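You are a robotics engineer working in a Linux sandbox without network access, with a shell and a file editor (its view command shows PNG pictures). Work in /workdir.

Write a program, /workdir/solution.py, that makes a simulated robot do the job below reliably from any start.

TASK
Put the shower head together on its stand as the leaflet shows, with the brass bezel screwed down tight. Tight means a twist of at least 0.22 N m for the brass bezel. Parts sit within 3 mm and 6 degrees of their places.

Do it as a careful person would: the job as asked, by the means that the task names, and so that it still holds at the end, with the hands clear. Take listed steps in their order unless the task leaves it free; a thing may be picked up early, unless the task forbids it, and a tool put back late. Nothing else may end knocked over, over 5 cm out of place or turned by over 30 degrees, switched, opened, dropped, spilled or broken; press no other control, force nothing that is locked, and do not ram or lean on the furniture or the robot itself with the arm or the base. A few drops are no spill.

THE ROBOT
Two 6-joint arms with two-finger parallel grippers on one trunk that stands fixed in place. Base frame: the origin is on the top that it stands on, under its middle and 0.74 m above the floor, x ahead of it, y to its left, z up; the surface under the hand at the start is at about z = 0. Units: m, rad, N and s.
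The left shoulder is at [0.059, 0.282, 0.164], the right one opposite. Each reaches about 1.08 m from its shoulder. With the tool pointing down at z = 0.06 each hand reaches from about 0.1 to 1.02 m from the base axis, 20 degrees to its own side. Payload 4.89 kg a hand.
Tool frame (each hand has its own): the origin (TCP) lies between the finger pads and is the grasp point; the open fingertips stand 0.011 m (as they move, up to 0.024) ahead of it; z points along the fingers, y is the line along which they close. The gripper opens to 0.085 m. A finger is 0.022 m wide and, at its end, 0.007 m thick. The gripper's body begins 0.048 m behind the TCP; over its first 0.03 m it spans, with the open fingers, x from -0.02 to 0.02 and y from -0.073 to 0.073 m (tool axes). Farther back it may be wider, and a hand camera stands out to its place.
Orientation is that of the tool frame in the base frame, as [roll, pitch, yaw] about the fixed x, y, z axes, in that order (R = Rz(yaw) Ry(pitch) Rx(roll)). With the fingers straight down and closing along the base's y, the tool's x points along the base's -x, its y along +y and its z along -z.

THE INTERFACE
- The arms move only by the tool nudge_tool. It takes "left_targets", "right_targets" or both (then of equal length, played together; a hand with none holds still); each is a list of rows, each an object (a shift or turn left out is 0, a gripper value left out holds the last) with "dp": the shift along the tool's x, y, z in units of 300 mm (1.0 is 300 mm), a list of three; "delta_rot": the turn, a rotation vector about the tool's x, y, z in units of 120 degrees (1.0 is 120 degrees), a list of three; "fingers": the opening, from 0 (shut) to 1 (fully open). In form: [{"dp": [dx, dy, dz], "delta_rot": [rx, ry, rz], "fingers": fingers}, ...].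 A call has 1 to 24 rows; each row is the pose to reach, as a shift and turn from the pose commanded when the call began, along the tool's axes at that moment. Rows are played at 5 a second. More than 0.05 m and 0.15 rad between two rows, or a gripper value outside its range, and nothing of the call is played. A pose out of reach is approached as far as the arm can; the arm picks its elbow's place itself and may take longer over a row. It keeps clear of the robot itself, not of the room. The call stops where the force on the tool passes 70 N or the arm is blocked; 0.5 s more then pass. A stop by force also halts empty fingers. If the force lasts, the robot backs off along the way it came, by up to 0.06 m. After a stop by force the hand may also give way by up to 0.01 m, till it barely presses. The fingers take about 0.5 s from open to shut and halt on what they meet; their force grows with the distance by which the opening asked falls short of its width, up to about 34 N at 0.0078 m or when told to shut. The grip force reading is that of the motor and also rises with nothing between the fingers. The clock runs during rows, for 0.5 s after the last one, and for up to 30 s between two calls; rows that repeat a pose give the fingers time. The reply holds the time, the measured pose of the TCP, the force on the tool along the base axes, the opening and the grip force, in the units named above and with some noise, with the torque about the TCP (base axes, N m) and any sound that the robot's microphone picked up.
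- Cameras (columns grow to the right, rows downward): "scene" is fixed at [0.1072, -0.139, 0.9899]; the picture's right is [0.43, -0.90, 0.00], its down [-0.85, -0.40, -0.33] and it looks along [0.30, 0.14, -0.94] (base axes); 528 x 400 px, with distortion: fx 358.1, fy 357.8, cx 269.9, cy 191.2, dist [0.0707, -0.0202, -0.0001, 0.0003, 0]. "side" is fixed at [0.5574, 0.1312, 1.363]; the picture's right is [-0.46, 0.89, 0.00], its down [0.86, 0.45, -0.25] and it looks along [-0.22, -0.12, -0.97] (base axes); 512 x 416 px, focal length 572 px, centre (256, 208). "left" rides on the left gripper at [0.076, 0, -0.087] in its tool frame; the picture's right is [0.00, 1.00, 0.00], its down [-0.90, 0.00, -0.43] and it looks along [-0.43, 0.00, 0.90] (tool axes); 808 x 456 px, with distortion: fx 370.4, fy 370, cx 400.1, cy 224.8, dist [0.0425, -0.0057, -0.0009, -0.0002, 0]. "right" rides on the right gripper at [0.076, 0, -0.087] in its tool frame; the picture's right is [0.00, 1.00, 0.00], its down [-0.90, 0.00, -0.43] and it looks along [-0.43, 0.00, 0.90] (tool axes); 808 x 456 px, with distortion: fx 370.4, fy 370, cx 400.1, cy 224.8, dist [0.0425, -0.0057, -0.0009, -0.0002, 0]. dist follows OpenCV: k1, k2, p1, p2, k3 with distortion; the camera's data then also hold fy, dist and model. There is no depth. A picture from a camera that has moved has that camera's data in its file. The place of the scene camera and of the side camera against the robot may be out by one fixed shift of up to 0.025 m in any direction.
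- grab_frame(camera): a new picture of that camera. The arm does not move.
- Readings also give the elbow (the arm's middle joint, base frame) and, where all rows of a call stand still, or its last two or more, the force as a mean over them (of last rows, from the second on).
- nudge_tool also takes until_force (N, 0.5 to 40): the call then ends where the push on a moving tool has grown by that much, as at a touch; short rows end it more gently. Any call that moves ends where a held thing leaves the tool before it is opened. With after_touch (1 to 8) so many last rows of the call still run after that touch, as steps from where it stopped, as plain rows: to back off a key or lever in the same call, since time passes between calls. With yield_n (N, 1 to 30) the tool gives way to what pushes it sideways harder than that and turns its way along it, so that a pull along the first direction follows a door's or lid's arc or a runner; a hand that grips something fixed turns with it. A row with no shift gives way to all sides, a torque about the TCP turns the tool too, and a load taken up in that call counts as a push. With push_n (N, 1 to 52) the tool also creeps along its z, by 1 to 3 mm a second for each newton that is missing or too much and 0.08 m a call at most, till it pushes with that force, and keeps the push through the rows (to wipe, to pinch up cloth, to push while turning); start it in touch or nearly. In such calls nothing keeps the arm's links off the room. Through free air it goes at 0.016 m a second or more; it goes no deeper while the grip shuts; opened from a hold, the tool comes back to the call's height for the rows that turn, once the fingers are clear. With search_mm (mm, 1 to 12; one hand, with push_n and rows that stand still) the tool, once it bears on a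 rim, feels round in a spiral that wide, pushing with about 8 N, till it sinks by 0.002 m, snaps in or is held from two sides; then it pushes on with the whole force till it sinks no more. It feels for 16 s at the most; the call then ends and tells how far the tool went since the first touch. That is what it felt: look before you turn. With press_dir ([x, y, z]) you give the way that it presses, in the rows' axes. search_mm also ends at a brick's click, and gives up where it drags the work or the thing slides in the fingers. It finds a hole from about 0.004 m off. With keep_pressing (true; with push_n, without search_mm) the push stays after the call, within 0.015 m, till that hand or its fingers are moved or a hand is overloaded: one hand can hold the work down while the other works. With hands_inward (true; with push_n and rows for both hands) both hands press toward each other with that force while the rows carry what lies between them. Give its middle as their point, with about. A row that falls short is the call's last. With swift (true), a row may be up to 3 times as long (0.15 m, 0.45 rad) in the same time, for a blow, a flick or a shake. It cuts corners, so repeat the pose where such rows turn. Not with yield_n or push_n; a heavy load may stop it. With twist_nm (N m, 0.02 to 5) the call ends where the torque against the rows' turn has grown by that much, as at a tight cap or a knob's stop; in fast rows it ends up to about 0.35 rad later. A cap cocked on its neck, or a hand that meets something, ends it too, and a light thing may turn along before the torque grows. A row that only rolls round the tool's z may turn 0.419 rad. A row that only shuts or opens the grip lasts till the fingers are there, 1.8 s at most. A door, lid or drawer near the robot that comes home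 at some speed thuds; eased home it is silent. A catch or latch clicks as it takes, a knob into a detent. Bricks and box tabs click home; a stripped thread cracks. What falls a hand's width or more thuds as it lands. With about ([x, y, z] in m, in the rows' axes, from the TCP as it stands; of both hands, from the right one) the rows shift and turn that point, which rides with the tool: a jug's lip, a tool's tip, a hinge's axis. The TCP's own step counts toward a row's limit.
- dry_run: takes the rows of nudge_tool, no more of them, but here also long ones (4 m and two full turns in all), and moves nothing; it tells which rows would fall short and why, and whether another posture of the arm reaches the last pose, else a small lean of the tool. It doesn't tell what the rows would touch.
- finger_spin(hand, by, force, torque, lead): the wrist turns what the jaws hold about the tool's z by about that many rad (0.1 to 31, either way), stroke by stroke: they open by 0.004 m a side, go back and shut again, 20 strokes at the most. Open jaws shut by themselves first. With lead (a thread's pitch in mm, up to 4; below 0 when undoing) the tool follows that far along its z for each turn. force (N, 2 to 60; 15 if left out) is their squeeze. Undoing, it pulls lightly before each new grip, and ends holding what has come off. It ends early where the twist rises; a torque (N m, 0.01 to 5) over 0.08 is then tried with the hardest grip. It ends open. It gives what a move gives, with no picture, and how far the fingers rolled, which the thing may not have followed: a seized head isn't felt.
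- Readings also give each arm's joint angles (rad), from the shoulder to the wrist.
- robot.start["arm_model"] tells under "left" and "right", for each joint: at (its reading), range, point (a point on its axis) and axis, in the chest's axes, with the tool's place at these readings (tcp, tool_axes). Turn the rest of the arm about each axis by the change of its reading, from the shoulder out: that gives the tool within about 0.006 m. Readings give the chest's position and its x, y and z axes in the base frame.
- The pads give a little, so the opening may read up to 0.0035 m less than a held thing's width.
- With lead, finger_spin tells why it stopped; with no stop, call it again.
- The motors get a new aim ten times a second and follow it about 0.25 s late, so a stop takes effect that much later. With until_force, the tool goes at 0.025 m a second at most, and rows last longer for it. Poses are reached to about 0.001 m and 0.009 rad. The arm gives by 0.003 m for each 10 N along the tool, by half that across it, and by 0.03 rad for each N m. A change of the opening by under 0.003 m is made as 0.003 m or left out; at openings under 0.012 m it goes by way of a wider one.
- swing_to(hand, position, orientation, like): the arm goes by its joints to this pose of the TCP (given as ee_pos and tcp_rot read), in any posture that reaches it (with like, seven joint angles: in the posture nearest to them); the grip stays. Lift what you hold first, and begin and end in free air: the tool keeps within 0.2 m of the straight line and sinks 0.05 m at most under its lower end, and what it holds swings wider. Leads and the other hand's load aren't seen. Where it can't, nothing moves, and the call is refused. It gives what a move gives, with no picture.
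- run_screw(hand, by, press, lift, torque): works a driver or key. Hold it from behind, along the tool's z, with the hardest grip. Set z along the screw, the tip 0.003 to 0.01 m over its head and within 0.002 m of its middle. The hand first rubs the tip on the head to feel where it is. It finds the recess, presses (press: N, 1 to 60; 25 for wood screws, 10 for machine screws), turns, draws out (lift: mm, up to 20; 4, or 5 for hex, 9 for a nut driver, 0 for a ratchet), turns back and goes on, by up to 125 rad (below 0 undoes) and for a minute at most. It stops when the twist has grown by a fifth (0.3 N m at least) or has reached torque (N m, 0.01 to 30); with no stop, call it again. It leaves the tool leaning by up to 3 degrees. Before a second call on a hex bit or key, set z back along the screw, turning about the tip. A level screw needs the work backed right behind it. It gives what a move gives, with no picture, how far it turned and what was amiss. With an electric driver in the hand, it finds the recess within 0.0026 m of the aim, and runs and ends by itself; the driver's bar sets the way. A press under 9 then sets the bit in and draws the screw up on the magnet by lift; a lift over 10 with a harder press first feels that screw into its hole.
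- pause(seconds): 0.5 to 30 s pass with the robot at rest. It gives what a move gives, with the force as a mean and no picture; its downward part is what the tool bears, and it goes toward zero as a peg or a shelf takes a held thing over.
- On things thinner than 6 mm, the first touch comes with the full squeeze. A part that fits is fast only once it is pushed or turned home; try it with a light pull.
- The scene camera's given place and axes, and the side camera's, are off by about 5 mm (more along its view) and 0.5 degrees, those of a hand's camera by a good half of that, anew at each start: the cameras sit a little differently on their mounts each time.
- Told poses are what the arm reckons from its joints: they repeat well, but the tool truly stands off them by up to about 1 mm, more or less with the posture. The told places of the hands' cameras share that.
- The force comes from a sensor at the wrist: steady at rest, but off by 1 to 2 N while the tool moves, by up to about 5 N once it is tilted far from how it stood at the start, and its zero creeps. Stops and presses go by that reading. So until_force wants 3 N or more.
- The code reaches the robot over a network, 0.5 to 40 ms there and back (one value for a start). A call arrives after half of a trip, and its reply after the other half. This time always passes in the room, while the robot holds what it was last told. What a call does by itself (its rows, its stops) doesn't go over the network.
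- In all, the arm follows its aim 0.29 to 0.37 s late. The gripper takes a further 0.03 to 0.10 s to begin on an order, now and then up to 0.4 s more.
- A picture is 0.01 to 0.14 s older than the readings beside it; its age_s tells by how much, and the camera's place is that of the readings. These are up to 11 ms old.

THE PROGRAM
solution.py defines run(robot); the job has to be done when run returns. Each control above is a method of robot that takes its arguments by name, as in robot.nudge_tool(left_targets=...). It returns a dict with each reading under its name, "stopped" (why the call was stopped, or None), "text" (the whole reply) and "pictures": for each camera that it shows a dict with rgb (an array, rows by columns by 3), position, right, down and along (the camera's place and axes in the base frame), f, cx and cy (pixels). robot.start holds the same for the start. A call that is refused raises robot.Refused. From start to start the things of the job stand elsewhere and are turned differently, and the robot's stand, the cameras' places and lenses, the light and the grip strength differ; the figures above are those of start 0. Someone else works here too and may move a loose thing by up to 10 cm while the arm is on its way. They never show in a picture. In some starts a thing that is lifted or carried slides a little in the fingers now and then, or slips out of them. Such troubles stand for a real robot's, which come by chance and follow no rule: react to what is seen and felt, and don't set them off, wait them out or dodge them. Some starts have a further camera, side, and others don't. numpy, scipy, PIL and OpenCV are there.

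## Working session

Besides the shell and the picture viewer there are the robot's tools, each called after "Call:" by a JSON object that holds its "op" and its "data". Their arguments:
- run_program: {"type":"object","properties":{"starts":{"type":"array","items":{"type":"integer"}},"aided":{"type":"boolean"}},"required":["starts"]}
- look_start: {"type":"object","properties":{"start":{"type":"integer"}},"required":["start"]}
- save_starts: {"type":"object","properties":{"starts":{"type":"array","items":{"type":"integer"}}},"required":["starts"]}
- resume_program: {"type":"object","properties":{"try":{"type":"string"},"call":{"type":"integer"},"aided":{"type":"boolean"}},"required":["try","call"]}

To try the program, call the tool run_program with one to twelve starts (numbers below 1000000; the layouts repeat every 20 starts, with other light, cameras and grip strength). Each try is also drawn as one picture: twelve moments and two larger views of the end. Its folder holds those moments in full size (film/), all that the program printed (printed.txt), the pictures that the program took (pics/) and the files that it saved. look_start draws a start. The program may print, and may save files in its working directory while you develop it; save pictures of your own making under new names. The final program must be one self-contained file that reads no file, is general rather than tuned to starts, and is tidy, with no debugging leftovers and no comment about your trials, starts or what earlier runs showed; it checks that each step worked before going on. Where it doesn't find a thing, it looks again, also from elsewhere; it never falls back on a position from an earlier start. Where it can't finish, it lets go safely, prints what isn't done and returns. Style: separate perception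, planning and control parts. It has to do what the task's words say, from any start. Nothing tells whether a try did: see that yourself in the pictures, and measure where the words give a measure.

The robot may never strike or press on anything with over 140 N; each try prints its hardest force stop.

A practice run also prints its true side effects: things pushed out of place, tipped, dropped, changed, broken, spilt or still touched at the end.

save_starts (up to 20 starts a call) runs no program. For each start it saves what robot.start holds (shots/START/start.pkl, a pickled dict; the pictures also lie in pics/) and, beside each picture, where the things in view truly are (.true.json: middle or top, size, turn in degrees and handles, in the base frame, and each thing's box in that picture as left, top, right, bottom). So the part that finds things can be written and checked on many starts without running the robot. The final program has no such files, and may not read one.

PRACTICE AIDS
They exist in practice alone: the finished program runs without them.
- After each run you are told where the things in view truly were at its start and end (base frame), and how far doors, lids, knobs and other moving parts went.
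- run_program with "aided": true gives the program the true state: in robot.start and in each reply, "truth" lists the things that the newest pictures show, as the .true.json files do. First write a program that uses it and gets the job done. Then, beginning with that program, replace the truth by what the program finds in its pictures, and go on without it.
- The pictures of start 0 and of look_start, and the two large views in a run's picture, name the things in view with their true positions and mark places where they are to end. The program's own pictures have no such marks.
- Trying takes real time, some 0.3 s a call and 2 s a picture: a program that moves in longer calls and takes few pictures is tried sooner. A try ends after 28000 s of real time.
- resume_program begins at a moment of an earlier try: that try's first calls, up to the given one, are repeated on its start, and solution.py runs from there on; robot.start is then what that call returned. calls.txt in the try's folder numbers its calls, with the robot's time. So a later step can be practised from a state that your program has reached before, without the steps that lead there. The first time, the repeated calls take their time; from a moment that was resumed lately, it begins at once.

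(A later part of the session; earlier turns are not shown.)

```bash
cd /workdir; cat > dev/t19.py <<'E'
import glob,re,collections,numpy as np
D=collections.defaultdict(list)
for r in sorted(glob.glob('runs/04[3-9]*')+glob.glob('runs/050*')+glob.glob('runs/060*')):
    for l in open(r+'/printed.txt'):
        m=re.match(r'EVT (lowered|stand) (\w+ \w+) ([\d.]+)',l)
        if m: D[m.group(1),m.group(2)].append((float(m.group(3)),r[-12:]))
        m=re.match(r'EVT take (\w+ \w+) (\w+) \[\s*(\S+)\s+(\S+)\s+(\S+)\s*\]',l)
        if m: D['take',m.group(1)].append((float(m.group(5)),r[-12:]))
for k in sorted(D):
    v=np.array([x for x,_ in D[k]]); print(k,len(v),np.percentile(v,[0,2,10,50,90,98,100]).round(1))
    if k[0]!='take': print('     top',sorted(D[k])[-6:])
E
python3 dev/t19.py
```

```text
('lowered', 'brass bezel') 58 [111.5 111.6 111.8 112.2 116.3 125.5 127.2]
     top [(119.5, '044_start173'), (121.1, '044_start172'), (124.0, '044_start172'), (125.1, '044_start172'), (125.6, '044_start172'), (127.2, '044_start172')]
('lowered', 'filter screen') 39 [94.6 94.8 95.1 95.4 95.8 95.9 95.9]
     top [(95.7, '050_start215'), (95.8, '047_start211'), (95.8, '050_start230'), (95.9, '050_start216'), (95.9, '060_start245'), (95.9, '060_start247')]
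('lowered', 'nozzle plate') 52 [109.9 110.1 110.5 110.7 111.  111.2 111.4]
     top [(111.0, '060_start240'), (111.0, '060_start245'), (111.0, '060_start250'), (111.1, '047_start204'), (111.2, '044_start173'), (111.4, '046_start186')]
('lowered', 'sealing ring') 54 [115.  115.7 120.7 122.9 128.1 128.4 128.5]
     top [(128.2, '044_start173'), (128.2, '044_start173'), (128.2, '046_start181'), (128.3, '044_start173'), (128.4, '044_start173'), (128.5, '046_start187')]
('lowered', 'swirl insert') 41 [ 96.6  97.2  98.8 100.1 101.  112.8 113.8]
     top [(100.7, '060_start250'), (101.0, '047_start204'), (101.0, '060_start242'), (101.3, '047_start211'), (112.5, '050_start212'), (113.8, '044_start176')]
('stand', 'brass bezel') 103 [ 94.7 105.1 105.5 106.8 112.1 112.5 112.5]
     top [(112.2, '060_start250'), (112.3, '047_start205'), (112.3, '060_start248'), (112.5, '046_start187'), (112.5, '047_start211'), (112.5, '050_start217')]
('stand', 'filter screen') 39 [94.7 95.1 95.4 95.6 96.  96.2 96.5]
     top [(95.9, '060_start251'), (96.0, '060_start248'), (96.0, '060_start249'), (96.1, '047_start203'), (96.1, '060_start244'), (96.5, '060_start243')]
('stand', 'nozzle plate') 52 [109.8 110.  110.2 110.6 110.9 111.3 111.5]
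     top [(110.9, '060_start250'), (111.0, '046_start185'), (111.0, '046_start190'), (111.0, '060_start251'), (111.3, '060_start244'), (111.5, '060_start243')]
('stand', 'sealing ring') 75 [100.7 100.8 101.2 102.4 111.4 111.9 112.2]
     top [(111.4, '050_start230'), (111.5, '044_start173'), (111.6, '050_start214'), (111.6, '050_start218'), (112.1, '047_start211'), (112.2, '060_start244')]
('stand', 'swirl insert') 38 [ 98.9  99.   99.4  99.7 100.1 109.7 127.8]
     top [(100.0, '060_start248'), (100.1, '047_start201'), (100.2, '050_start230'), (100.5, '060_start243'), (103.3, '044_start172'), (127.8, '044_start172')]
('take', 'brass bezel') 74 [  8.9   9.2   9.6  10.1  10.5  21.9 299.1]
('take', 'filter screen') 54 [  7.1   9.    9.2   9.7  10.  282.8 302.7]
('take', 'nozzle plate') 70 [  8.7   9.1   9.4   9.6  10.  190.3 301.4]
('take', 'sealing ring') 78 [ 9.5  9.7 16.9 18.5 19.1 19.7 27.8]
('take', 'swirl insert') 55 [  8.9   9.    9.3   9.7  10.2 278.3 300.9]
```

```bash
cd /workdir && wc -l src/*.py && cat src/a_head.py && cat src/b_perception.py
```

```text
  100 src/a_head.py
  382 src/b_perception.py
  224 src/c_planning.py
  509 src/d_control.py
 1215 total
"""Assemble the shower head on its stand: filter, swirl insert, nozzle plate, ring, bezel.

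The file has four parts: the geometry of the things, perception (edge models fitted to
pictures of the hand cameras), planning (which hand, which attitude, which way) and control.
Units are m, rad, N and N m; places are in the base frame.
"""
from dataclasses import dataclass

import cv2
import numpy as np
from scipy.ndimage import maximum_filter
from scipy.optimize import least_squares
from scipy.spatial.transform import Rotation

# ======================================================================================
# Geometry
# ======================================================================================

MM = 0.001
UP = np.array([0.0, 0.0, 1.0])
FINGERS_DOWN = np.diag([-1.0, 1.0, -1.0])
MAT_Z, PLATE_TOP, RIM_TOP, HEAD_TOP = 10 * MM, 27.5 * MM, 114 * MM, 127 * MM
PLATE_HALF, HEAD_RADIUS = 70 * MM, 31 * MM
HOLDER_SEAT, BOSS_TOP, BOSS_RADIUS = 9 * MM, 11 * MM, 23.5 * MM     # the ring lies round the holder's boss
THREAD_RISE = 2 * MM / (2 * np.pi)                                  # for each rad
TIGHT_Z = 106 * MM                                                  # the bezel's foot, when it is home


@dataclass(frozen=True)
class Shape:
    """A round thing, in mm above the middle of its foot."""
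    name: str
    circles: tuple            # edges: (radius, height, offset to the outline of a round wall)
    solids: tuple             # tubes: (inner radius, outer radius, bottom, top)
    square: tuple = None      # a square edge: (half its side, height)
    channels: tuple = (1.0, 1.0, 1.0)   # weights of L, a and b in which its edges show

    @property
    def radius(self):
        return max(solid[1] for solid in self.solids) * MM

    @property
    def height(self):
        return max(solid[3] for solid in self.solids) * MM


STAND = Shape('stand', ((24.1, 21.6, 0), (30.2, 89.4, 0), (25.6, 104.1, 0)),
              ((0, 12, 23, 62), (0, 20, 62, 75), (22.4, 30, 80, 91), (23, 25.6, 91, 104)), (70, 16.1))
STAND_FOOT = Shape('foot of the stand', STAND.circles[:1], STAND.solids + ((0, 30, 91, 117),), STAND.square)
FILTER = Shape('filter screen', ((22, 3.8, 0), (19.2, 4, 0), (6.2, 15.8, 0)),
               ((0, 22, 0, 4), (0, 6.1, 4, 17)))
SWIRL = Shape('swirl insert', ((22, 1.7, 0), (10, 15.4, 0), (6.6, 14.8, 0)),
              ((6.5, 22, 0, 2), (6.5, 10, 2, 16)))
NOZZLE = Shape('nozzle plate', ((25.8, 6.1, 0), (21, 14.1, 0), (21.2, 6.6, 0)),
               ((0, 25.5, 3, 6.5), (0, 21, 6.5, 15)))
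RING = Shape('sealing ring', ((28.15, 2.2, 1.7), (28.15, 2.2, -1.7)), ((26.3, 29.7, 0, 3.8),),
             channels=(0.0, 1.0, 0.0))
HOLDER = Shape('holder of the ring', ((23.5, 11, 0),), ((0, 28, 0, 9), (0, 23.5, 9, 11)))
BEZEL = Shape('brass bezel', ((29.8, 12, 0), (28.2, 15, 0), (21.7, 14.9, 0)),
              ((26, 30, 0, 13), (21.8, 28.1, 12, 15)))


def turn(vector):
    return Rotation.from_rotvec(vector).as_matrix()


def unit(vectors):
    return vectors / np.maximum(np.linalg.norm(vectors, axis=-1, keepdims=True), 1e-12)


def tilt_of(axis):
    """The level rotation vector that takes the vertical to this axis."""
    pivot = np.cross(UP, axis)[:2]
    return unit(pivot) * np.arctan2(np.linalg.norm(pivot), axis[2])


def pose_at(place, tilt=(0.0, 0.0), yaw=0.0):
    """A thing's pose: the middle of its foot, its tilt and its yaw, as six numbers."""
    return np.array([*place, *tilt, yaw], float)


def axes_of(poses):
    """The rotation matrix of one pose, or those of many."""
    return turn(poses[..., 3:] * [1, 1, 0]) @ turn(poses[..., 3:] * UP)


def placed(points, poses):
    """Points of a thing in the base frame, for one pose or many."""
    return points @ np.swapaxes(axes_of(poses), -1, -2) + poses[..., None, :3]


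def tip_ahead(opening):
    """How far the fingertips stand ahead of the TCP; they swing on a link."""
    return np.sqrt(0.0575 ** 2 - (opening / 2 - 0.0055) ** 2) - 0.033


def box_corners(xs, ys, zs):
    return np.array([(x, y, z) for x in xs for y in ys for z in zs])


# ======================================================================================
# Perception
# ======================================================================================

LOOSE_SPREAD = (0.004, 0.004, 0.004, 0.13, 0.13, 0)
FALLEN_SPREAD = (0.005, 0.005, 0.005, 0.25, 0.25, 0)
HELD_SPREAD = (0.002, 0.002, 0.002, 0.05, 0.05, 0)
SEATED_SPREAD = (0.002, 0.002, 0.005, 0.08, 0.08, 0)
STAND_SPREAD = (0.004, 0.004, 0, 0, 0, 0.04)


class View:
    """A picture of a hand camera, with the correction of the camera's mount."""

    def __init__(self, picture, tcp, axes, opening, mount):
        self.mount = mount
        self.lens = [picture[key] for key in ('f', 'fy', 'cx', 'cy', 'dist')]
        self.origin = np.array(picture['position'])
        left, _, right = np.linalg.svd(np.array([picture[k] for k in ('right', 'down', 'along')]).T)
        self.axes = left @ right
        self.rgb = np.asarray(picture['rgb'], np.float32) / 255
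        self.lab = cv2.GaussianBlur(cv2.cvtColor(self.rgb, cv2.COLOR_RGB2Lab), (0, 0), 0.8)
        red, green, blue = cv2.split(np.log(cv2.GaussianBlur(self.rgb, (0, 0), 0.6) + 0.02))
        self.tint = np.dstack([green, red - green, blue - green])
        self.free = self._past_fingers(tcp, axes, opening)

    def _past_fingers(self, tcp, axes, opening):
        """The mask of the pixels that the hand's own fingers leave free."""
        free = np.zeros(self.rgb.shape[:2], np.uint8)
        free[3:-3, 3:-3] = 1
        inner, tip = opening / 2, tip_ahead(opening)
        pad = box_corners((-0.012, 0.012), (inner, inner + 0.008), (tip, tip - 0.038))
        link = np.vstack([box_corners((-0.012, 0.012), (inner + 0.004, inner + 0.016), (tip - 0.018,)),
                          box_corners((-0.02, 0.016), (inner, 0.075), (-0.035, -0.05))])
        for solid in (pad, link):
            for side in (1, -1):
                corners = self.project(tcp + (solid * [1, side, 1]) @ axes.T)
                cv2.fillConvexPoly(free, cv2.convexHull(np.round(corners).astype(np.int32)), 0)
        return cv2.erode(free, np.ones((3, 3), np.uint8))

    def project(self, points, mount=None):
        mount = self.mount if mount is None else mount
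        fx, fy, cx, cy, (k1, k2, p1, p2, k3) = self.lens
        seen = ((points - self.origin) @ self.axes - mount[:3]) @ turn(mount[3:])
        depth = np.maximum(seen[..., 2], 0.01)
        x, y = seen[..., 0] / depth, seen[..., 1] / depth
        r2 = np.minimum(x * x + y * y, 3.0)
        radial = 1 + r2 * (k1 + r2 * (k2 + r2 * k3))
        return np.stack([fx * (x * radial + 2 * p1 * x * y + p2 * (r2 + 2 * x * x)) + cx,
                         fy * (y * radial + 2 * p2 * x * y + p1 * (r2 + 2 * y * y)) + cy], -1)

    def sees(self, points):
        return sample(self.free, self.project(points)) > 0

    def normals(self, points, tangents, mount=None):
        """The pixels of edge points, and the directions across the edge there."""
        pixels = self.project(points, mount)
        along = unit(self.project(points + 0.1 * MM * tangents, mount) - pixels)
        return pixels, along[..., ::-1] * [1, -1]


def sample(image, pixels):
    """The picture's values at these pixels; zero outside it."""
    flat = pixels.reshape(-1, 2).astype(np.float32)
    rows = np.vstack([flat, np.zeros((1024 - len(flat) % 1024, 2), np.float32)]).reshape(-1, 1024, 2)
    values = cv2.remap(image, rows, None, cv2.INTER_LINEAR).reshape(-1, *image.shape[2:])
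    return values[:len(flat)].reshape(pixels.shape[:-1] + image.shape[2:])


def edge_field(image, valid, blur):
    """Per pixel, the doubled angle of the colour gradient as a vector; a clear edge has length 1."""
    smooth = cv2.GaussianBlur(image, (0, 0), blur)
    gx, gy = cv2.Sobel(smooth, cv2.CV_32F, 1, 0), cv2.Sobel(smooth, cv2.CV_32F, 0, 1)
    power = (gx * gx + gy * gy).sum(-1)
    scale = valid / (power + 12 * np.median(power[valid > 0]) + 1e-6)
    return np.dstack([(gx * gx - gy * gy).sum(-1) * scale, (2 * gx * gy).sum(-1) * scale]).astype(np.float32)


def hidden(points, eye, shape, pose):
    """Which of the points the shape at this pose hides from the eye."""
    axes = axes_of(pose)
    points, eye = (points - pose[:3]) @ axes / MM, (eye - pose[:3]) @ axes / MM
    slope = (eye - points)[:, :2] / np.maximum(eye[2] - points[:, 2:], 1.0)
    covered = np.zeros(len(points), bool)
    for inner, outer, bottom, top in shape.solids:
        for height in np.linspace(bottom, top, 6):
            rise = height - points[:, 2]
            radius = np.linalg.norm(points[:, :2] + slope * rise[:, None], axis=1)
            covered |= (rise > 1.8) & (radius > inner - 0.3) & (radius < outer + 0.3)
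    return covered


def edges_of(shape, eye):
    """Points and tangents along the shape's edges, in its own frame, as seen from the eye."""
    points, tangents = [], []
    for radius, height, wall in shape.circles:
        angle = np.linspace(0, 2 * np.pi, int(20 + 2.5 * radius), endpoint=False)
        outward = np.stack([np.cos(angle), np.sin(angle), 0 * angle], 1)
        line, along = (radius * outward + height * UP) * MM, np.cross(UP, outward)
        points.append(line + wall * MM * unit(np.cross(along, eye - line)))
        tangents.append(along)
    if shape.square:
        half, height = shape.square
        side = np.array([(half, y, height) for y in np.linspace(-0.9, 0.9, 36) * half]) * MM
        for quarter in (turn(k * np.pi / 2 * UP) for k in range(4)):
            points.append(side @ quarter.T)
            tangents.append(np.tile(quarter[:, 1], (len(side), 1)))
    return np.vstack(points), np.vstack(tangents)


def visible_edges(view, shape, pose, others=()):
    """Those edges that neither the shape, the other things nor the fingers hide."""
    points, tangents = edges_of(shape, (view.origin - pose[:3]) @ axes_of(pose))
    world = placed(points, pose)
    keep = view.sees(world)
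    for thing in ((shape, pose), *others):
        keep &= ~hidden(world, view.origin, *thing)
    return points[keep], tangents[keep]


def edge_agreement(view, field, edges, poses):
    """For each pose, how well the edges run along edges of the picture (1 at best)."""
    points, tangents = edges
    pixels, across = view.normals(placed(points, poses), tangents @ np.swapaxes(axes_of(poses), -1, -2))
    found = sample(field, pixels)
    nx, ny = across[..., 0], across[..., 1]
    return (found[..., 0] * (nx * nx - ny * ny) + found[..., 1] * 2 * nx * ny).sum(-1) / max(len(points), 20)


def search_pose(views, shape, guess, spread, others=()):
    """The pose near the guess that agrees best with the pictures, by a shrinking random search."""
    rng = np.random.default_rng(0)
    fields = [edge_field(view.lab * np.float32(shape.channels), view.free, 1.0) for view in views]
    elite, best = None, guess
    for count in (2500, 600, 600, 600, 600):
        if elite is None:
            poses = guess + spread * rng.standard_normal((count, 6))
        else:
            a, b, c = elite[rng.integers(len(elite), size=(3, count))]
            poses = a + 0.5 * (b - c) + 0.05 * spread * rng.standard_normal((count, 6))
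        poses[0] = best
        score = np.mean([edge_agreement(view, field, visible_edges(view, shape, best, others), poses)
                         for view, field in zip(views, fields)], 0)
        score -= 0.004 * (((poses - guess) / np.maximum(spread, 1e-9)) ** 2).sum(1)
        elite = poses[np.argsort(-score)[:20]]
        best = elite[0]
    return best


def match_edges(view, shape, pose, reach, others=()):
    """For the visible edge points, the nearest clear edge of the picture within reach (pixels)."""
    points, tangents = visible_edges(view, shape, pose, others)
    pixels, across = view.normals(placed(points, pose), tangents @ axes_of(pose).T)
    steps = np.arange(-reach - 1, reach + 1.01, 0.5)
    colours = sample(view.lab, pixels[:, None] + steps[:, None] * across[:, None]) * shape.channels
    slope = np.linalg.norm(colours[:, 2:] - colours[:, :-2], axis=2)
    before, middle, after, steps = slope[:, :-2], slope[:, 1:-1], slope[:, 2:], steps[2:-2]
    merit = ((middle >= before) & (middle > after)) * np.sqrt(middle) * np.exp(-(steps / reach) ** 2)
    pick = (np.arange(len(points)), merit.argmax(1))
    bend = np.minimum(before[pick] - 2 * middle[pick] + after[pick], -1e-6)
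    offset = steps[pick[1]] + 0.25 * (before[pick] - after[pick]) / bend
    found = merit[pick] > 0.7
    return points[found], (pixels + offset[:, None] * across)[found], across[found]


def adjust(views, matches, guess, spread, start, mount_spread=np.zeros(6)):
    """The pose and the camera's mount that lay the edge points on their matches."""
    prior, scale = np.r_[guess, views[0].mount], np.r_[spread, mount_spread]
    loose = scale > 0

    def values(z):
        full = prior.copy()
        full[loose] += z * scale[loose]
        return full[:6], full[6:]

    def misses(z):
        pose, mount = values(z)
        gaps = [((view.project(placed(points, pose), mount) - pixels) * across).sum(1)
                for view, (points, pixels, across) in zip(views, matches)]
        gaps = np.concatenate(gaps) / 0.6
        return np.r_[np.sign(gaps) * np.sqrt(np.log1p(gaps ** 2)), z]

    first = (np.r_[start, views[0].mount] - prior)[loose] / scale[loose]
    return values(least_squares(misses, first, max_nfev=40).x)


@dataclass
class Sighting:
    pose: np.ndarray
    quality: float


def measure(views, shape, guess, spread, others=()):
    """Fit the shape to the pictures; spread tells how far each number of the guess may be out."""
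    spread = np.asarray(spread, float)
    pose = search_pose(views, shape, guess, spread, others)
    for reach in (2.5, 1.5):
        matches = [match_edges(view, shape, pose, reach, others) for view in views]
        pose, _ = adjust(views, matches, guess, spread, pose)
    fields = [edge_field(view.lab * np.float32(shape.channels), view.free, 0.6) for view in views]
    quality = np.mean([edge_agreement(view, field, visible_edges(view, shape, pose, others), pose)
                       for view, field in zip(views, fields)])
    return Sighting(pose, float(quality))


def calibrate(views, stand):
    """The stand's pose and the camera's mount, from pictures taken all round the stand."""
    spread = np.array([0.004, 0.004, 0.003, 0, 0, 0.02])
    poses = [measure([view], STAND, stand, spread).pose for view in views]
    matches = [match_edges(view, STAND, pose, 2.0) for view, pose in zip(views, poses)]
    spread, mount_spread = np.array([0.01, 0.01, 0.0005, 0, 0, 0.05]), np.repeat([0.003, 0.005], 3)
    pose = stand
    for _ in range(3):
        pose, mount = adjust(views, matches, stand, spread, pose, mount_spread)
        for view in views:
            view.mount = mount
        matches = [match_edges(view, STAND, pose, 1.5) for view in views]
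    return pose, mount


def ramp(value, low, high):
    return np.clip((value - low) / (high - low), 0.0, 1.0)


def likeness(view, shape, pose, others=()):
    """How well the colours at this pose suit the shape, from 0 to 1."""
    angle = np.linspace(0, 2 * np.pi, 72, endpoint=False)
    outward = np.stack([np.cos(angle), np.sin(angle), 0 * angle], 1)

    def band(radius, height):
        points = placed((radius * outward + height * UP) * MM, pose)
        keep = view.sees(points)
        for thing in ((shape, pose), *others):
            keep &= ~hidden(points, view.origin, *thing)
        return sample(view.tint, view.project(points[keep])) if keep.sum() >= 8 else np.full((1, 3), np.nan)

    def tint(radius, height):
        return np.median(band(radius, height), 0)

    def ripple(radius, height, count):
        """How strongly the light goes up and down so many times round a circle, wherever it is centred."""
        centres = box_corners(np.arange(-4, 5), np.arange(-4, 5), (height,))[:, None]
        light = sample(view.tint, view.project(placed((radius * outward + centres) * MM, pose)))[..., 0]
        spectrum = np.abs(np.fft.rfft(light)) * 2 / len(angle)
        return spectrum[:, count] - spectrum[:, [count - 3, count - 2, count + 2, count + 3]].mean(1)

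    def grey(colour):
        """Bare metal and grey plastic take on some of the warm or cool colour around them."""
        warmth, stain = colour @ [0, 0.55, -0.83], colour @ [0, 0.83, 0.55]
        return ramp(abs(warmth - 0.02), 0.3, 0.19) * ramp(abs(stain), 0.2, 0.12)

    if shape is STAND:
        score = ramp(-tint(20, 21)[2], 0.1, 0.3) * grey(tint(55, 17) - [0, -0.06, 0.07])
    elif shape is RING:
        score = ramp(tint(28, 3) @ [0, 1, 0.5], 0.08, 0.2)
    elif shape is SWIRL:
        _, red, blue = tint(16, 3)
        score = ramp(blue, 0.17, 0.28) * ramp(blue - red, 0.25, 0.45)
    elif shape is BEZEL:
        top, hole = tint(25, 15), tint(10, 15)
        score = np.maximum(ramp(hole[2] - top[2], 0.1, 0.3), ramp(top[0] - hole[0], 0.3, 0.6))
    elif shape is NOZZLE:
        score = ramp(np.max(ripple(11, 15, 12) + ripple(16.5, 15, 18)), 0.015, 0.06) * grey(tint(13, 15))
    else:
        score = ramp(tint(3, 16)[0] - tint(30, 0)[0], -0.1, 0.3) * grey(tint(13, 4))
    return float(np.nan_to_num(score))


def table_grid(x_limits, y_limits, step, height):
    x, y = np.meshgrid(np.arange(*x_limits, step), np.arange(*y_limits, step), indexing='ij')
    return np.stack([x, y, np.full_like(x, height)], -1)


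def find_mat(views):
    """The limits in x and in y of the teal mat with its wooden border, or None."""
    grid = table_grid((0.05, 0.8), (-0.7, 0.7), 4 * MM, MAT_Z)
    teal = np.zeros(grid.shape[:2], np.uint8)
    for view in views:
        _, red, blue = cv2.split(sample(cv2.blur(view.tint, (5, 5)), view.project(grid)))
        teal |= view.sees(grid) & (red < -0.04) & (blue - red > 0.08) & (blue - red < 0.5)
    count, labels, stats, _ = cv2.connectedComponentsWithStats(cv2.morphologyEx(teal, cv2.MORPH_OPEN, np.ones((5, 5))))
    if count < 2 or stats[1:, cv2.CC_STAT_AREA].max() < 3000:
        return None
    mat = labels == 1 + stats[1:, cv2.CC_STAT_AREA].argmax()
    rows, columns = mat.sum(1), mat.sum(0)
    xs, ys = grid[rows > 0.35 * rows.max(), 0, 0], grid[0, columns > 0.35 * columns.max(), 1]
    return (xs[0] - 6 * MM, xs[-1] + 6 * MM), (ys[0] - 6 * MM, ys[-1] + 6 * MM)


def spot(view, shape, grid, others=()):
    """The places of the grid that look most like the shape, the best first."""
    inside = view.sees(grid + shape.height / 2 * UP)
    if inside.sum() < 16:
        return []
    field = edge_field(view.lab * np.float32(shape.channels), view.free, 1.0)
    points, tangents = (part[::5] for part in edges_of(shape, UP))
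    yaws = np.radians(np.arange(-40, 50, 10)) if shape.square else [0.0]
    scores = np.zeros((len(yaws), *inside.shape))
    for score, yaw in zip(scores, yaws):
        poses = np.c_[grid[inside], np.tile([0, 0, yaw], (inside.sum(), 1))]
        score[inside] = np.concatenate([edge_agreement(view, field, (points, tangents), chunk)
                                        for chunk in np.array_split(poses, 16)])
    best = scores.max(0)
    peaks = np.argwhere((best == maximum_filter(best, 7)) & (best > 0.12))
    found = []
    for i, j in sorted(peaks, key=lambda peak: -best[tuple(peak)])[:25]:
        pose = pose_at(grid[i, j], yaw=yaws[scores[:, i, j].argmax()])
        agreement = edge_agreement(view, field, visible_edges(view, shape, pose, others), pose)
        found.append(Sighting(pose, min(agreement, best[i, j] + 0.2) * likeness(view, shape, pose, others)))
    return sorted(found, key=lambda sighting: -sighting.quality)


def grid_step(view):
    """About two pixels on the table."""
    return max(0.005 * view.origin[2], 1.2 * MM)


def find_stand(views, x_limits, y_limits):
    """The stand's rough pose on the mat, or None."""
    found = [sighting for view in views
             for sighting in spot(view, STAND, table_grid(x_limits, y_limits, grid_step(view), MAT_Z))[:1]]
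    best = max(found, key=lambda sighting: sighting.quality, default=None)
    return best.pose if best and best.quality > 0.2 else None


def find_parts(views, shapes, layout, mistakes=()):
    """The rough poses of those shapes that the pictures show; no two share a place.

    mistakes holds the (shape, pose) pairs that a closer look did not bear out.
    """
    x_limits = (0.08, layout.x_limits[1] + 0.03)
    y_limits = (layout.y_limits[0] - 0.15, layout.y_limits[1] + 0.15)
    sightings = []
    for view in views:
        grid = layout.resting(table_grid(x_limits, y_limits, grid_step(view), 0.0))
        for shape in shapes:
            perch = HOLDER_SEAT * UP * (shape is RING)
            sightings += [(sighting, shape) for sighting in
                          spot(view, shape, grid + perch, [(STAND, layout.stand)])[:4]]
    found = {}
    for sighting, shape in sorted(sightings, key=lambda entry: -entry[0].quality):
        barred = [layout.stand, *found.values(), *(pose for other, pose in mistakes if other is shape)]
        free = all(np.linalg.norm(sighting.pose[:2] - pose[:2]) > 0.03 for pose in barred)
        if sighting.quality > (0.3 if shape is NOZZLE else 0.5) and shape not in found and free:
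            found[shape] = sighting.pose
    return found


def recognise(view, shape, guess, others):
    """The exact pose of a loose thing from close by, or None if it is not near the guess."""
    def judged(start, spread):
        seen = measure([view], shape, start, spread, others)
        return Sighting(seen.pose, seen.quality * (0.6 + 0.4 * likeness(view, shape, seen.pose, others)))

    best = judged(guess, LOOSE_SPREAD)
    if best.quality < 0.7:
        ray = unit(view.origin - guess[:3])
        starts = [pose_at(guess[:3] + rise * ray, guess[3:5]) for rise in (-0.012, 0.0, 0.012)]
        best = max([best, *(judged(start, FALLEN_SPREAD) for start in starts)], key=lambda seen: seen.quality)
    return best.pose if best.quality > 0.56 else None


def find_on_stand(views, shape, stand, seat_z):
    """The height of the foot of the ring or the bezel on the stand, or None if it is not there."""
    others = [(STAND, stand)] + [(NOZZLE, pose_at((*stand[:2], RIM_TOP - 3 * MM)))] * (shape is RING)
    for z, spread in ((seat_z, SEATED_SPREAD), (RIM_TOP + 0.004, LOOSE_SPREAD), (HEAD_TOP, FALLEN_SPREAD)):
        seen = measure(views, shape, pose_at((*stand[:2], z)), spread, others)
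        suits = max(likeness(view, shape, seen.pose, others) for view in views)
        if seen.quality * suits > 0.6 and seen.pose[2] > RIM_TOP - 0.015:
            return seen.pose[2]
    return None


def ring_shows(view, stand):
    """Whether a red line runs along under the near side of the tight bezel."""
    angle = np.arctan2(*(view.origin - stand[:3])[1::-1]) + np.linspace(-0.9, 0.9, 40)
    arc = stand[:3] * [1, 1, 0] + RING.radius * np.stack([np.cos(angle), np.sin(angle), 0 * angle], 1)
    heights = TIGHT_Z + np.arange(-8, 5, 0.5) * MM
    redness = sample(view.tint, view.project(arc + heights[:, None, None] * UP)) @ [0, 1, 0.5]
    return np.median(redness.max(0)) > 0.16
```

```bash
cd /workdir && cat src/c_planning.py
```

```text
# ======================================================================================
# Planning
# ======================================================================================

FULLY_OPEN = 0.085
TRAVEL_Z = 0.18          # the TCP passes over everything on the mat at this height
LOOK_BACK = 0.048        # the last look at a part is taken from this far above its grip
RING_LEAN = np.radians(35)
CAMERA_PLACE = np.array([0.076, 0.0, -0.087])     # in the tool frame


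@dataclass(frozen=True)
class Part:
    shape: Shape
    width: float          # the opening of a good grip
    grip_height: float    # of the fingertips above the part's foot
    seat_z: float         # of the foot, when the part has been put on
    release_z: float      # it is let go only with its foot lower than this
    leeway: float = 1.8 * MM      # by how much it may be found above its seat


PARTS = (Part(FILTER, 0.0121, 7 * MM, 0.0960, 0.0978),
         Part(SWIRL, 0.0201, 9.5 * MM, 0.0997, 0.1015),
         Part(NOZZLE, 0.0420, 7.5 * MM, 0.1110, 0.1128),
         Part(RING, 0.0053, 0.0, 0.1020, 0.130, leeway=3 * MM),
         Part(BEZEL, 0.0590, 5.5 * MM, 0.1120, 0.1165, leeway=2.5 * MM))


def attitude(yaw=0.0, tilt=(0.0, 0.0)):
    return axes_of(pose_at((0, 0, 0), tilt, yaw)) @ FINGERS_DOWN


def yaw_and_tilt(axes):
    tilt = tilt_of(-axes[:, 2])
    level = turn([*-tilt, 0]) @ axes @ FINGERS_DOWN
    return np.arctan2(level[1, 0], level[0, 0]), tilt


def between(start, end, step, turn_step=0.14):
    """Tool poses on the straight way from start to end; the yaw never passes the wrist's stop."""
    (yaw0, tilt0), (yaw1, tilt1) = yaw_and_tilt(start[1]), yaw_and_tilt(end[1])
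    shift, swing = end[0] - start[0], abs(yaw1 - yaw0) + np.linalg.norm(tilt1 - tilt0)
    count = max(1, int(np.ceil(max(np.linalg.norm(shift) / step, swing / turn_step))))
    return [(start[0] + k * shift, attitude(yaw0 + k * (yaw1 - yaw0), tilt0 + k * (tilt1 - tilt0)))
            for k in np.arange(1, count + 1) / count]


def raised(tool, by):
    return tool[0] + by * UP, tool[1]


def backed(tool, by):
    return tool[0] - by * tool[1][:, 2], tool[1]


def at_travel_height(tool):
    return raised(tool, max(TRAVEL_Z - tool[0][2], 0.0))


def over(place, z, yaw):
    """The tool upright above this place, with the TCP at this height."""
    return np.array([*place[:2], z]), attitude(yaw)


@dataclass(frozen=True)
class Hold:
    """How a part sits in a hand: its foot and its axis in the tool frame."""
    foot: np.ndarray
    axis: np.ndarray

    @classmethod
    def of(cls, pose, tool):
        tcp, axes = tool
        return cls((pose[:3] - tcp) @ axes, axes_of(pose)[:, 2] @ axes)

    def pose(self, tool):
        """Where the part is when the tool stands so."""
        tcp, axes = tool
        return pose_at(tcp + axes @ self.foot, tilt_of(axes @ self.axis))

    def tool(self, pose, yaw):
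        """Where the tool has to stand for the part to have this pose."""
        axes = attitude(yaw, pose[3:5]) @ turn([*tilt_of(-self.axis), 0]).T
        return pose[:3] - axes @ self.foot, axes


@dataclass(frozen=True)
class Grasp:
    """A way to take a part: from above, or leaning over the edge of the ring's holder."""
    yaw: float
    opening: float
    side: int = 0         # for the ring: toward which end of the tool's y its gripped wall lies
    leaning: bool = False

    def tool(self, part, pose):
        """Where the tool stands when it grips the part that has this pose."""
        if self.leaning:
            return leaning_hold(self.side, 2 * MM, self.opening).tool(pose, self.yaw)
        foot = np.array([0, -self.side * 27 * MM, tip_ahead(part.width) + part.grip_height])
        return Hold(foot, -UP).tool(pose, self.yaw)


def leaning_hold(side, height, opening):
    """The hand leans out over a round thing, its inner pad's edge at the boss's radius and this height."""
    up = np.array([0, -side * np.sin(RING_LEAN), -np.cos(RING_LEAN)])
    out = np.array([0, side * np.cos(RING_LEAN), -np.sin(RING_LEAN)])
    edge = np.array([0, -side * opening / 2, tip_ahead(opening)])
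    return Hold(edge - BOSS_RADIUS * out - height * up, up)


def hand_hull(opening):
    """Points on the surface of the fingers, the gripper and its camera, in the tool frame."""
    inner, tip = opening / 2, tip_ahead(opening)
    boxes = [((-0.011, 0.011), (inner, inner + 0.007), (tip, tip - 0.02)),
             ((-0.014, 0.014), (inner, inner + 0.018), (tip - 0.02, tip - 0.035)),
             ((-0.02, 0.02), (0, min(inner + 0.036, 0.073)), (tip - 0.035, -0.048)),
             ((-0.02, 0.02), (0, 0.073), (-0.048, -0.078)),
             ((-0.06, 0.045), (0, 0.045), (-0.078, -0.2)),
             ((0.045, 0.1), (0, 0.04), (-0.072, -0.115))]
    half = np.vstack([box_corners(*(np.linspace(a, b, 2 + int(abs(b - a) / 0.011)) for a, b in box))
                      for box in boxes])
    return np.vstack([half, half * [1, -1, 1]])


@dataclass
class Layout:
    """What is known of the table: the mat's limits, the stand, the loose things, the ring's holder."""
    x_limits: tuple
    y_limits: tuple
    stand: np.ndarray
    loose: dict
    holder: np.ndarray = None

    def past_plate(self, points):
        """How far these points lie outside the stand's foot plate, seen from above."""
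        return np.abs(((points - self.stand[:3]) @ axes_of(self.stand))[..., :2]).max(-1) - PLATE_HALF

    def resting(self, points):
        """These points, set down on the table, the mat or the stand's foot plate."""
        x, y = points[..., 0], points[..., 1]
        on_mat = (np.clip(x, *self.x_limits) == x) & (np.clip(y, *self.y_limits) == y)
        return np.stack([x, y, np.where(self.past_plate(points) < 0, PLATE_TOP, MAT_Z * on_mat)], -1)

    def on_holder(self, ring):
        """Whether the ring lies level at the height of its holder's seat."""
        return abs(ring[2] - MAT_Z - HOLDER_SEAT) < 3.5 * MM and np.linalg.norm(ring[3:5]) < 0.07

    def clearance(self, tool, opening, target):
        """The least distance from the hand to the stand, the leaflet and the things but the target."""
        points = tool[0] + hand_hull(opening) @ tool[1].T
        x, z = points[:, 0], points[:, 2]

        def beside(distance, top):
            return np.maximum(distance, z - top).min()

        def off_axis(pose):
            return np.linalg.norm(points[:, :2] - pose[:2], axis=1)

        things = {**self.loose, HOLDER: self.holder}
        gaps = [beside(self.past_plate(points), PLATE_TOP),
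                beside(off_axis(self.stand) - HEAD_RADIUS, HEAD_TOP),
                beside(0.5 * (self.x_limits[1] + 0.03 + 0.36 * z - x), 0.27)]
        gaps += [beside(off_axis(pose) - shape.radius, pose[2] + shape.height)
                 for shape, pose in things.items() if shape not in target and pose is not None]
        return min(gaps)

    def sides_for(self, place):
        """The hands, the one on this place's side of the stand first."""
        return ('left', 'right') if place[1] > self.stand[1] / 2 else ('right', 'left')

    def way_out(self, shape, pose):
        """The shift that takes a thing out from under the stand's head."""
        away = (pose[:3] - self.stand[:3]) * [1, 1, 0]
        return unit(away) * max(shape.radius + HEAD_RADIUS + 0.004 - np.linalg.norm(away), 0.0)


def grasps_for(layout, part, pose):
    """The ways to take the part: the ring with a leaning hand on its holder, else by its upper half."""
    yaws = np.radians(np.arange(-135, 136, 15))
    if part.shape is not RING:
        return [Grasp(yaw, part.width + 0.012) for yaw in yaws]
    if layout.on_holder(pose):
        return [Grasp(yaw, 0.009, side, leaning=True) for yaw in yaws for side in (1, -1)]
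    return [Grasp(yaw, 0.012, side) for yaw in yaws for side in (1, -1)
            if side * attitude(yaw, pose[3:5])[2, 1] > -0.05]


def ranked_grasps(layout, part, pose, doubt=0.0):
    """The grasps that may keep the hand off everything, if the pose is out by doubt at most.

    The roomiest and plainest with a clear view come first.
    """
    options, outline = [], placed(edges_of(part.shape, UP)[0], pose)
    for grasp in grasps_for(layout, part, pose):
        grip = grasp.tool(part, pose)
        target = (RING, HOLDER) if grasp.leaning else (part.shape,)
        room = min(layout.clearance(backed(grip, 3 * MM * abs(grasp.side)), grasp.opening, target) + doubt,
                   layout.clearance(raised(grip, LOOK_BACK), FULLY_OPEN, target))
        if room > 0:
            eye = grip[0] + LOOK_BACK * UP + grip[1] @ CAMERA_PLACE
            unseen = hidden(outline, eye, STAND, layout.stand).mean()
            options.append((min(room, 0.012) - 0.001 * abs(grasp.yaw) + 0.3 * grip[0][2] - 0.03 * unseen, grasp))
    return [grasp for _, grasp in sorted(options, key=lambda option: -option[0])]


def carry_way(grip, hold, stand, place_yaw):
    """The tool's poses from above the part, by its grip, to its place on the stand."""
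    put = hold.tool(pose_at((*stand[:2], 0.105)), place_yaw)
    return [at_travel_height(grip), grip, at_travel_height(grip), at_travel_height(put), put]


def survey_poses(side):
    """Places with the whole mat in the camera's view. The first is out of the other hand's way."""
    sign = 1 if side == 'left' else -1
    return [(np.array([x, sign * y, z]), attitude(tilt=(0, 0.11)))
            for x, y, z in ((0.275, 0.33, 0.52), (0.3, 0.2, 0.45), (0.33, 0.42, 0.55))]


def lookouts(layout):
    """Further places from which to look for a thing, which between them see round the stand."""
    x, y = np.mean(layout.x_limits), np.mean(layout.y_limits)
    return [over((x + dx, y + dy), 0.3, 0.0) for dy in (0.13, -0.13, 0.36, -0.36) for dx in (-0.08, 0.04)]
```

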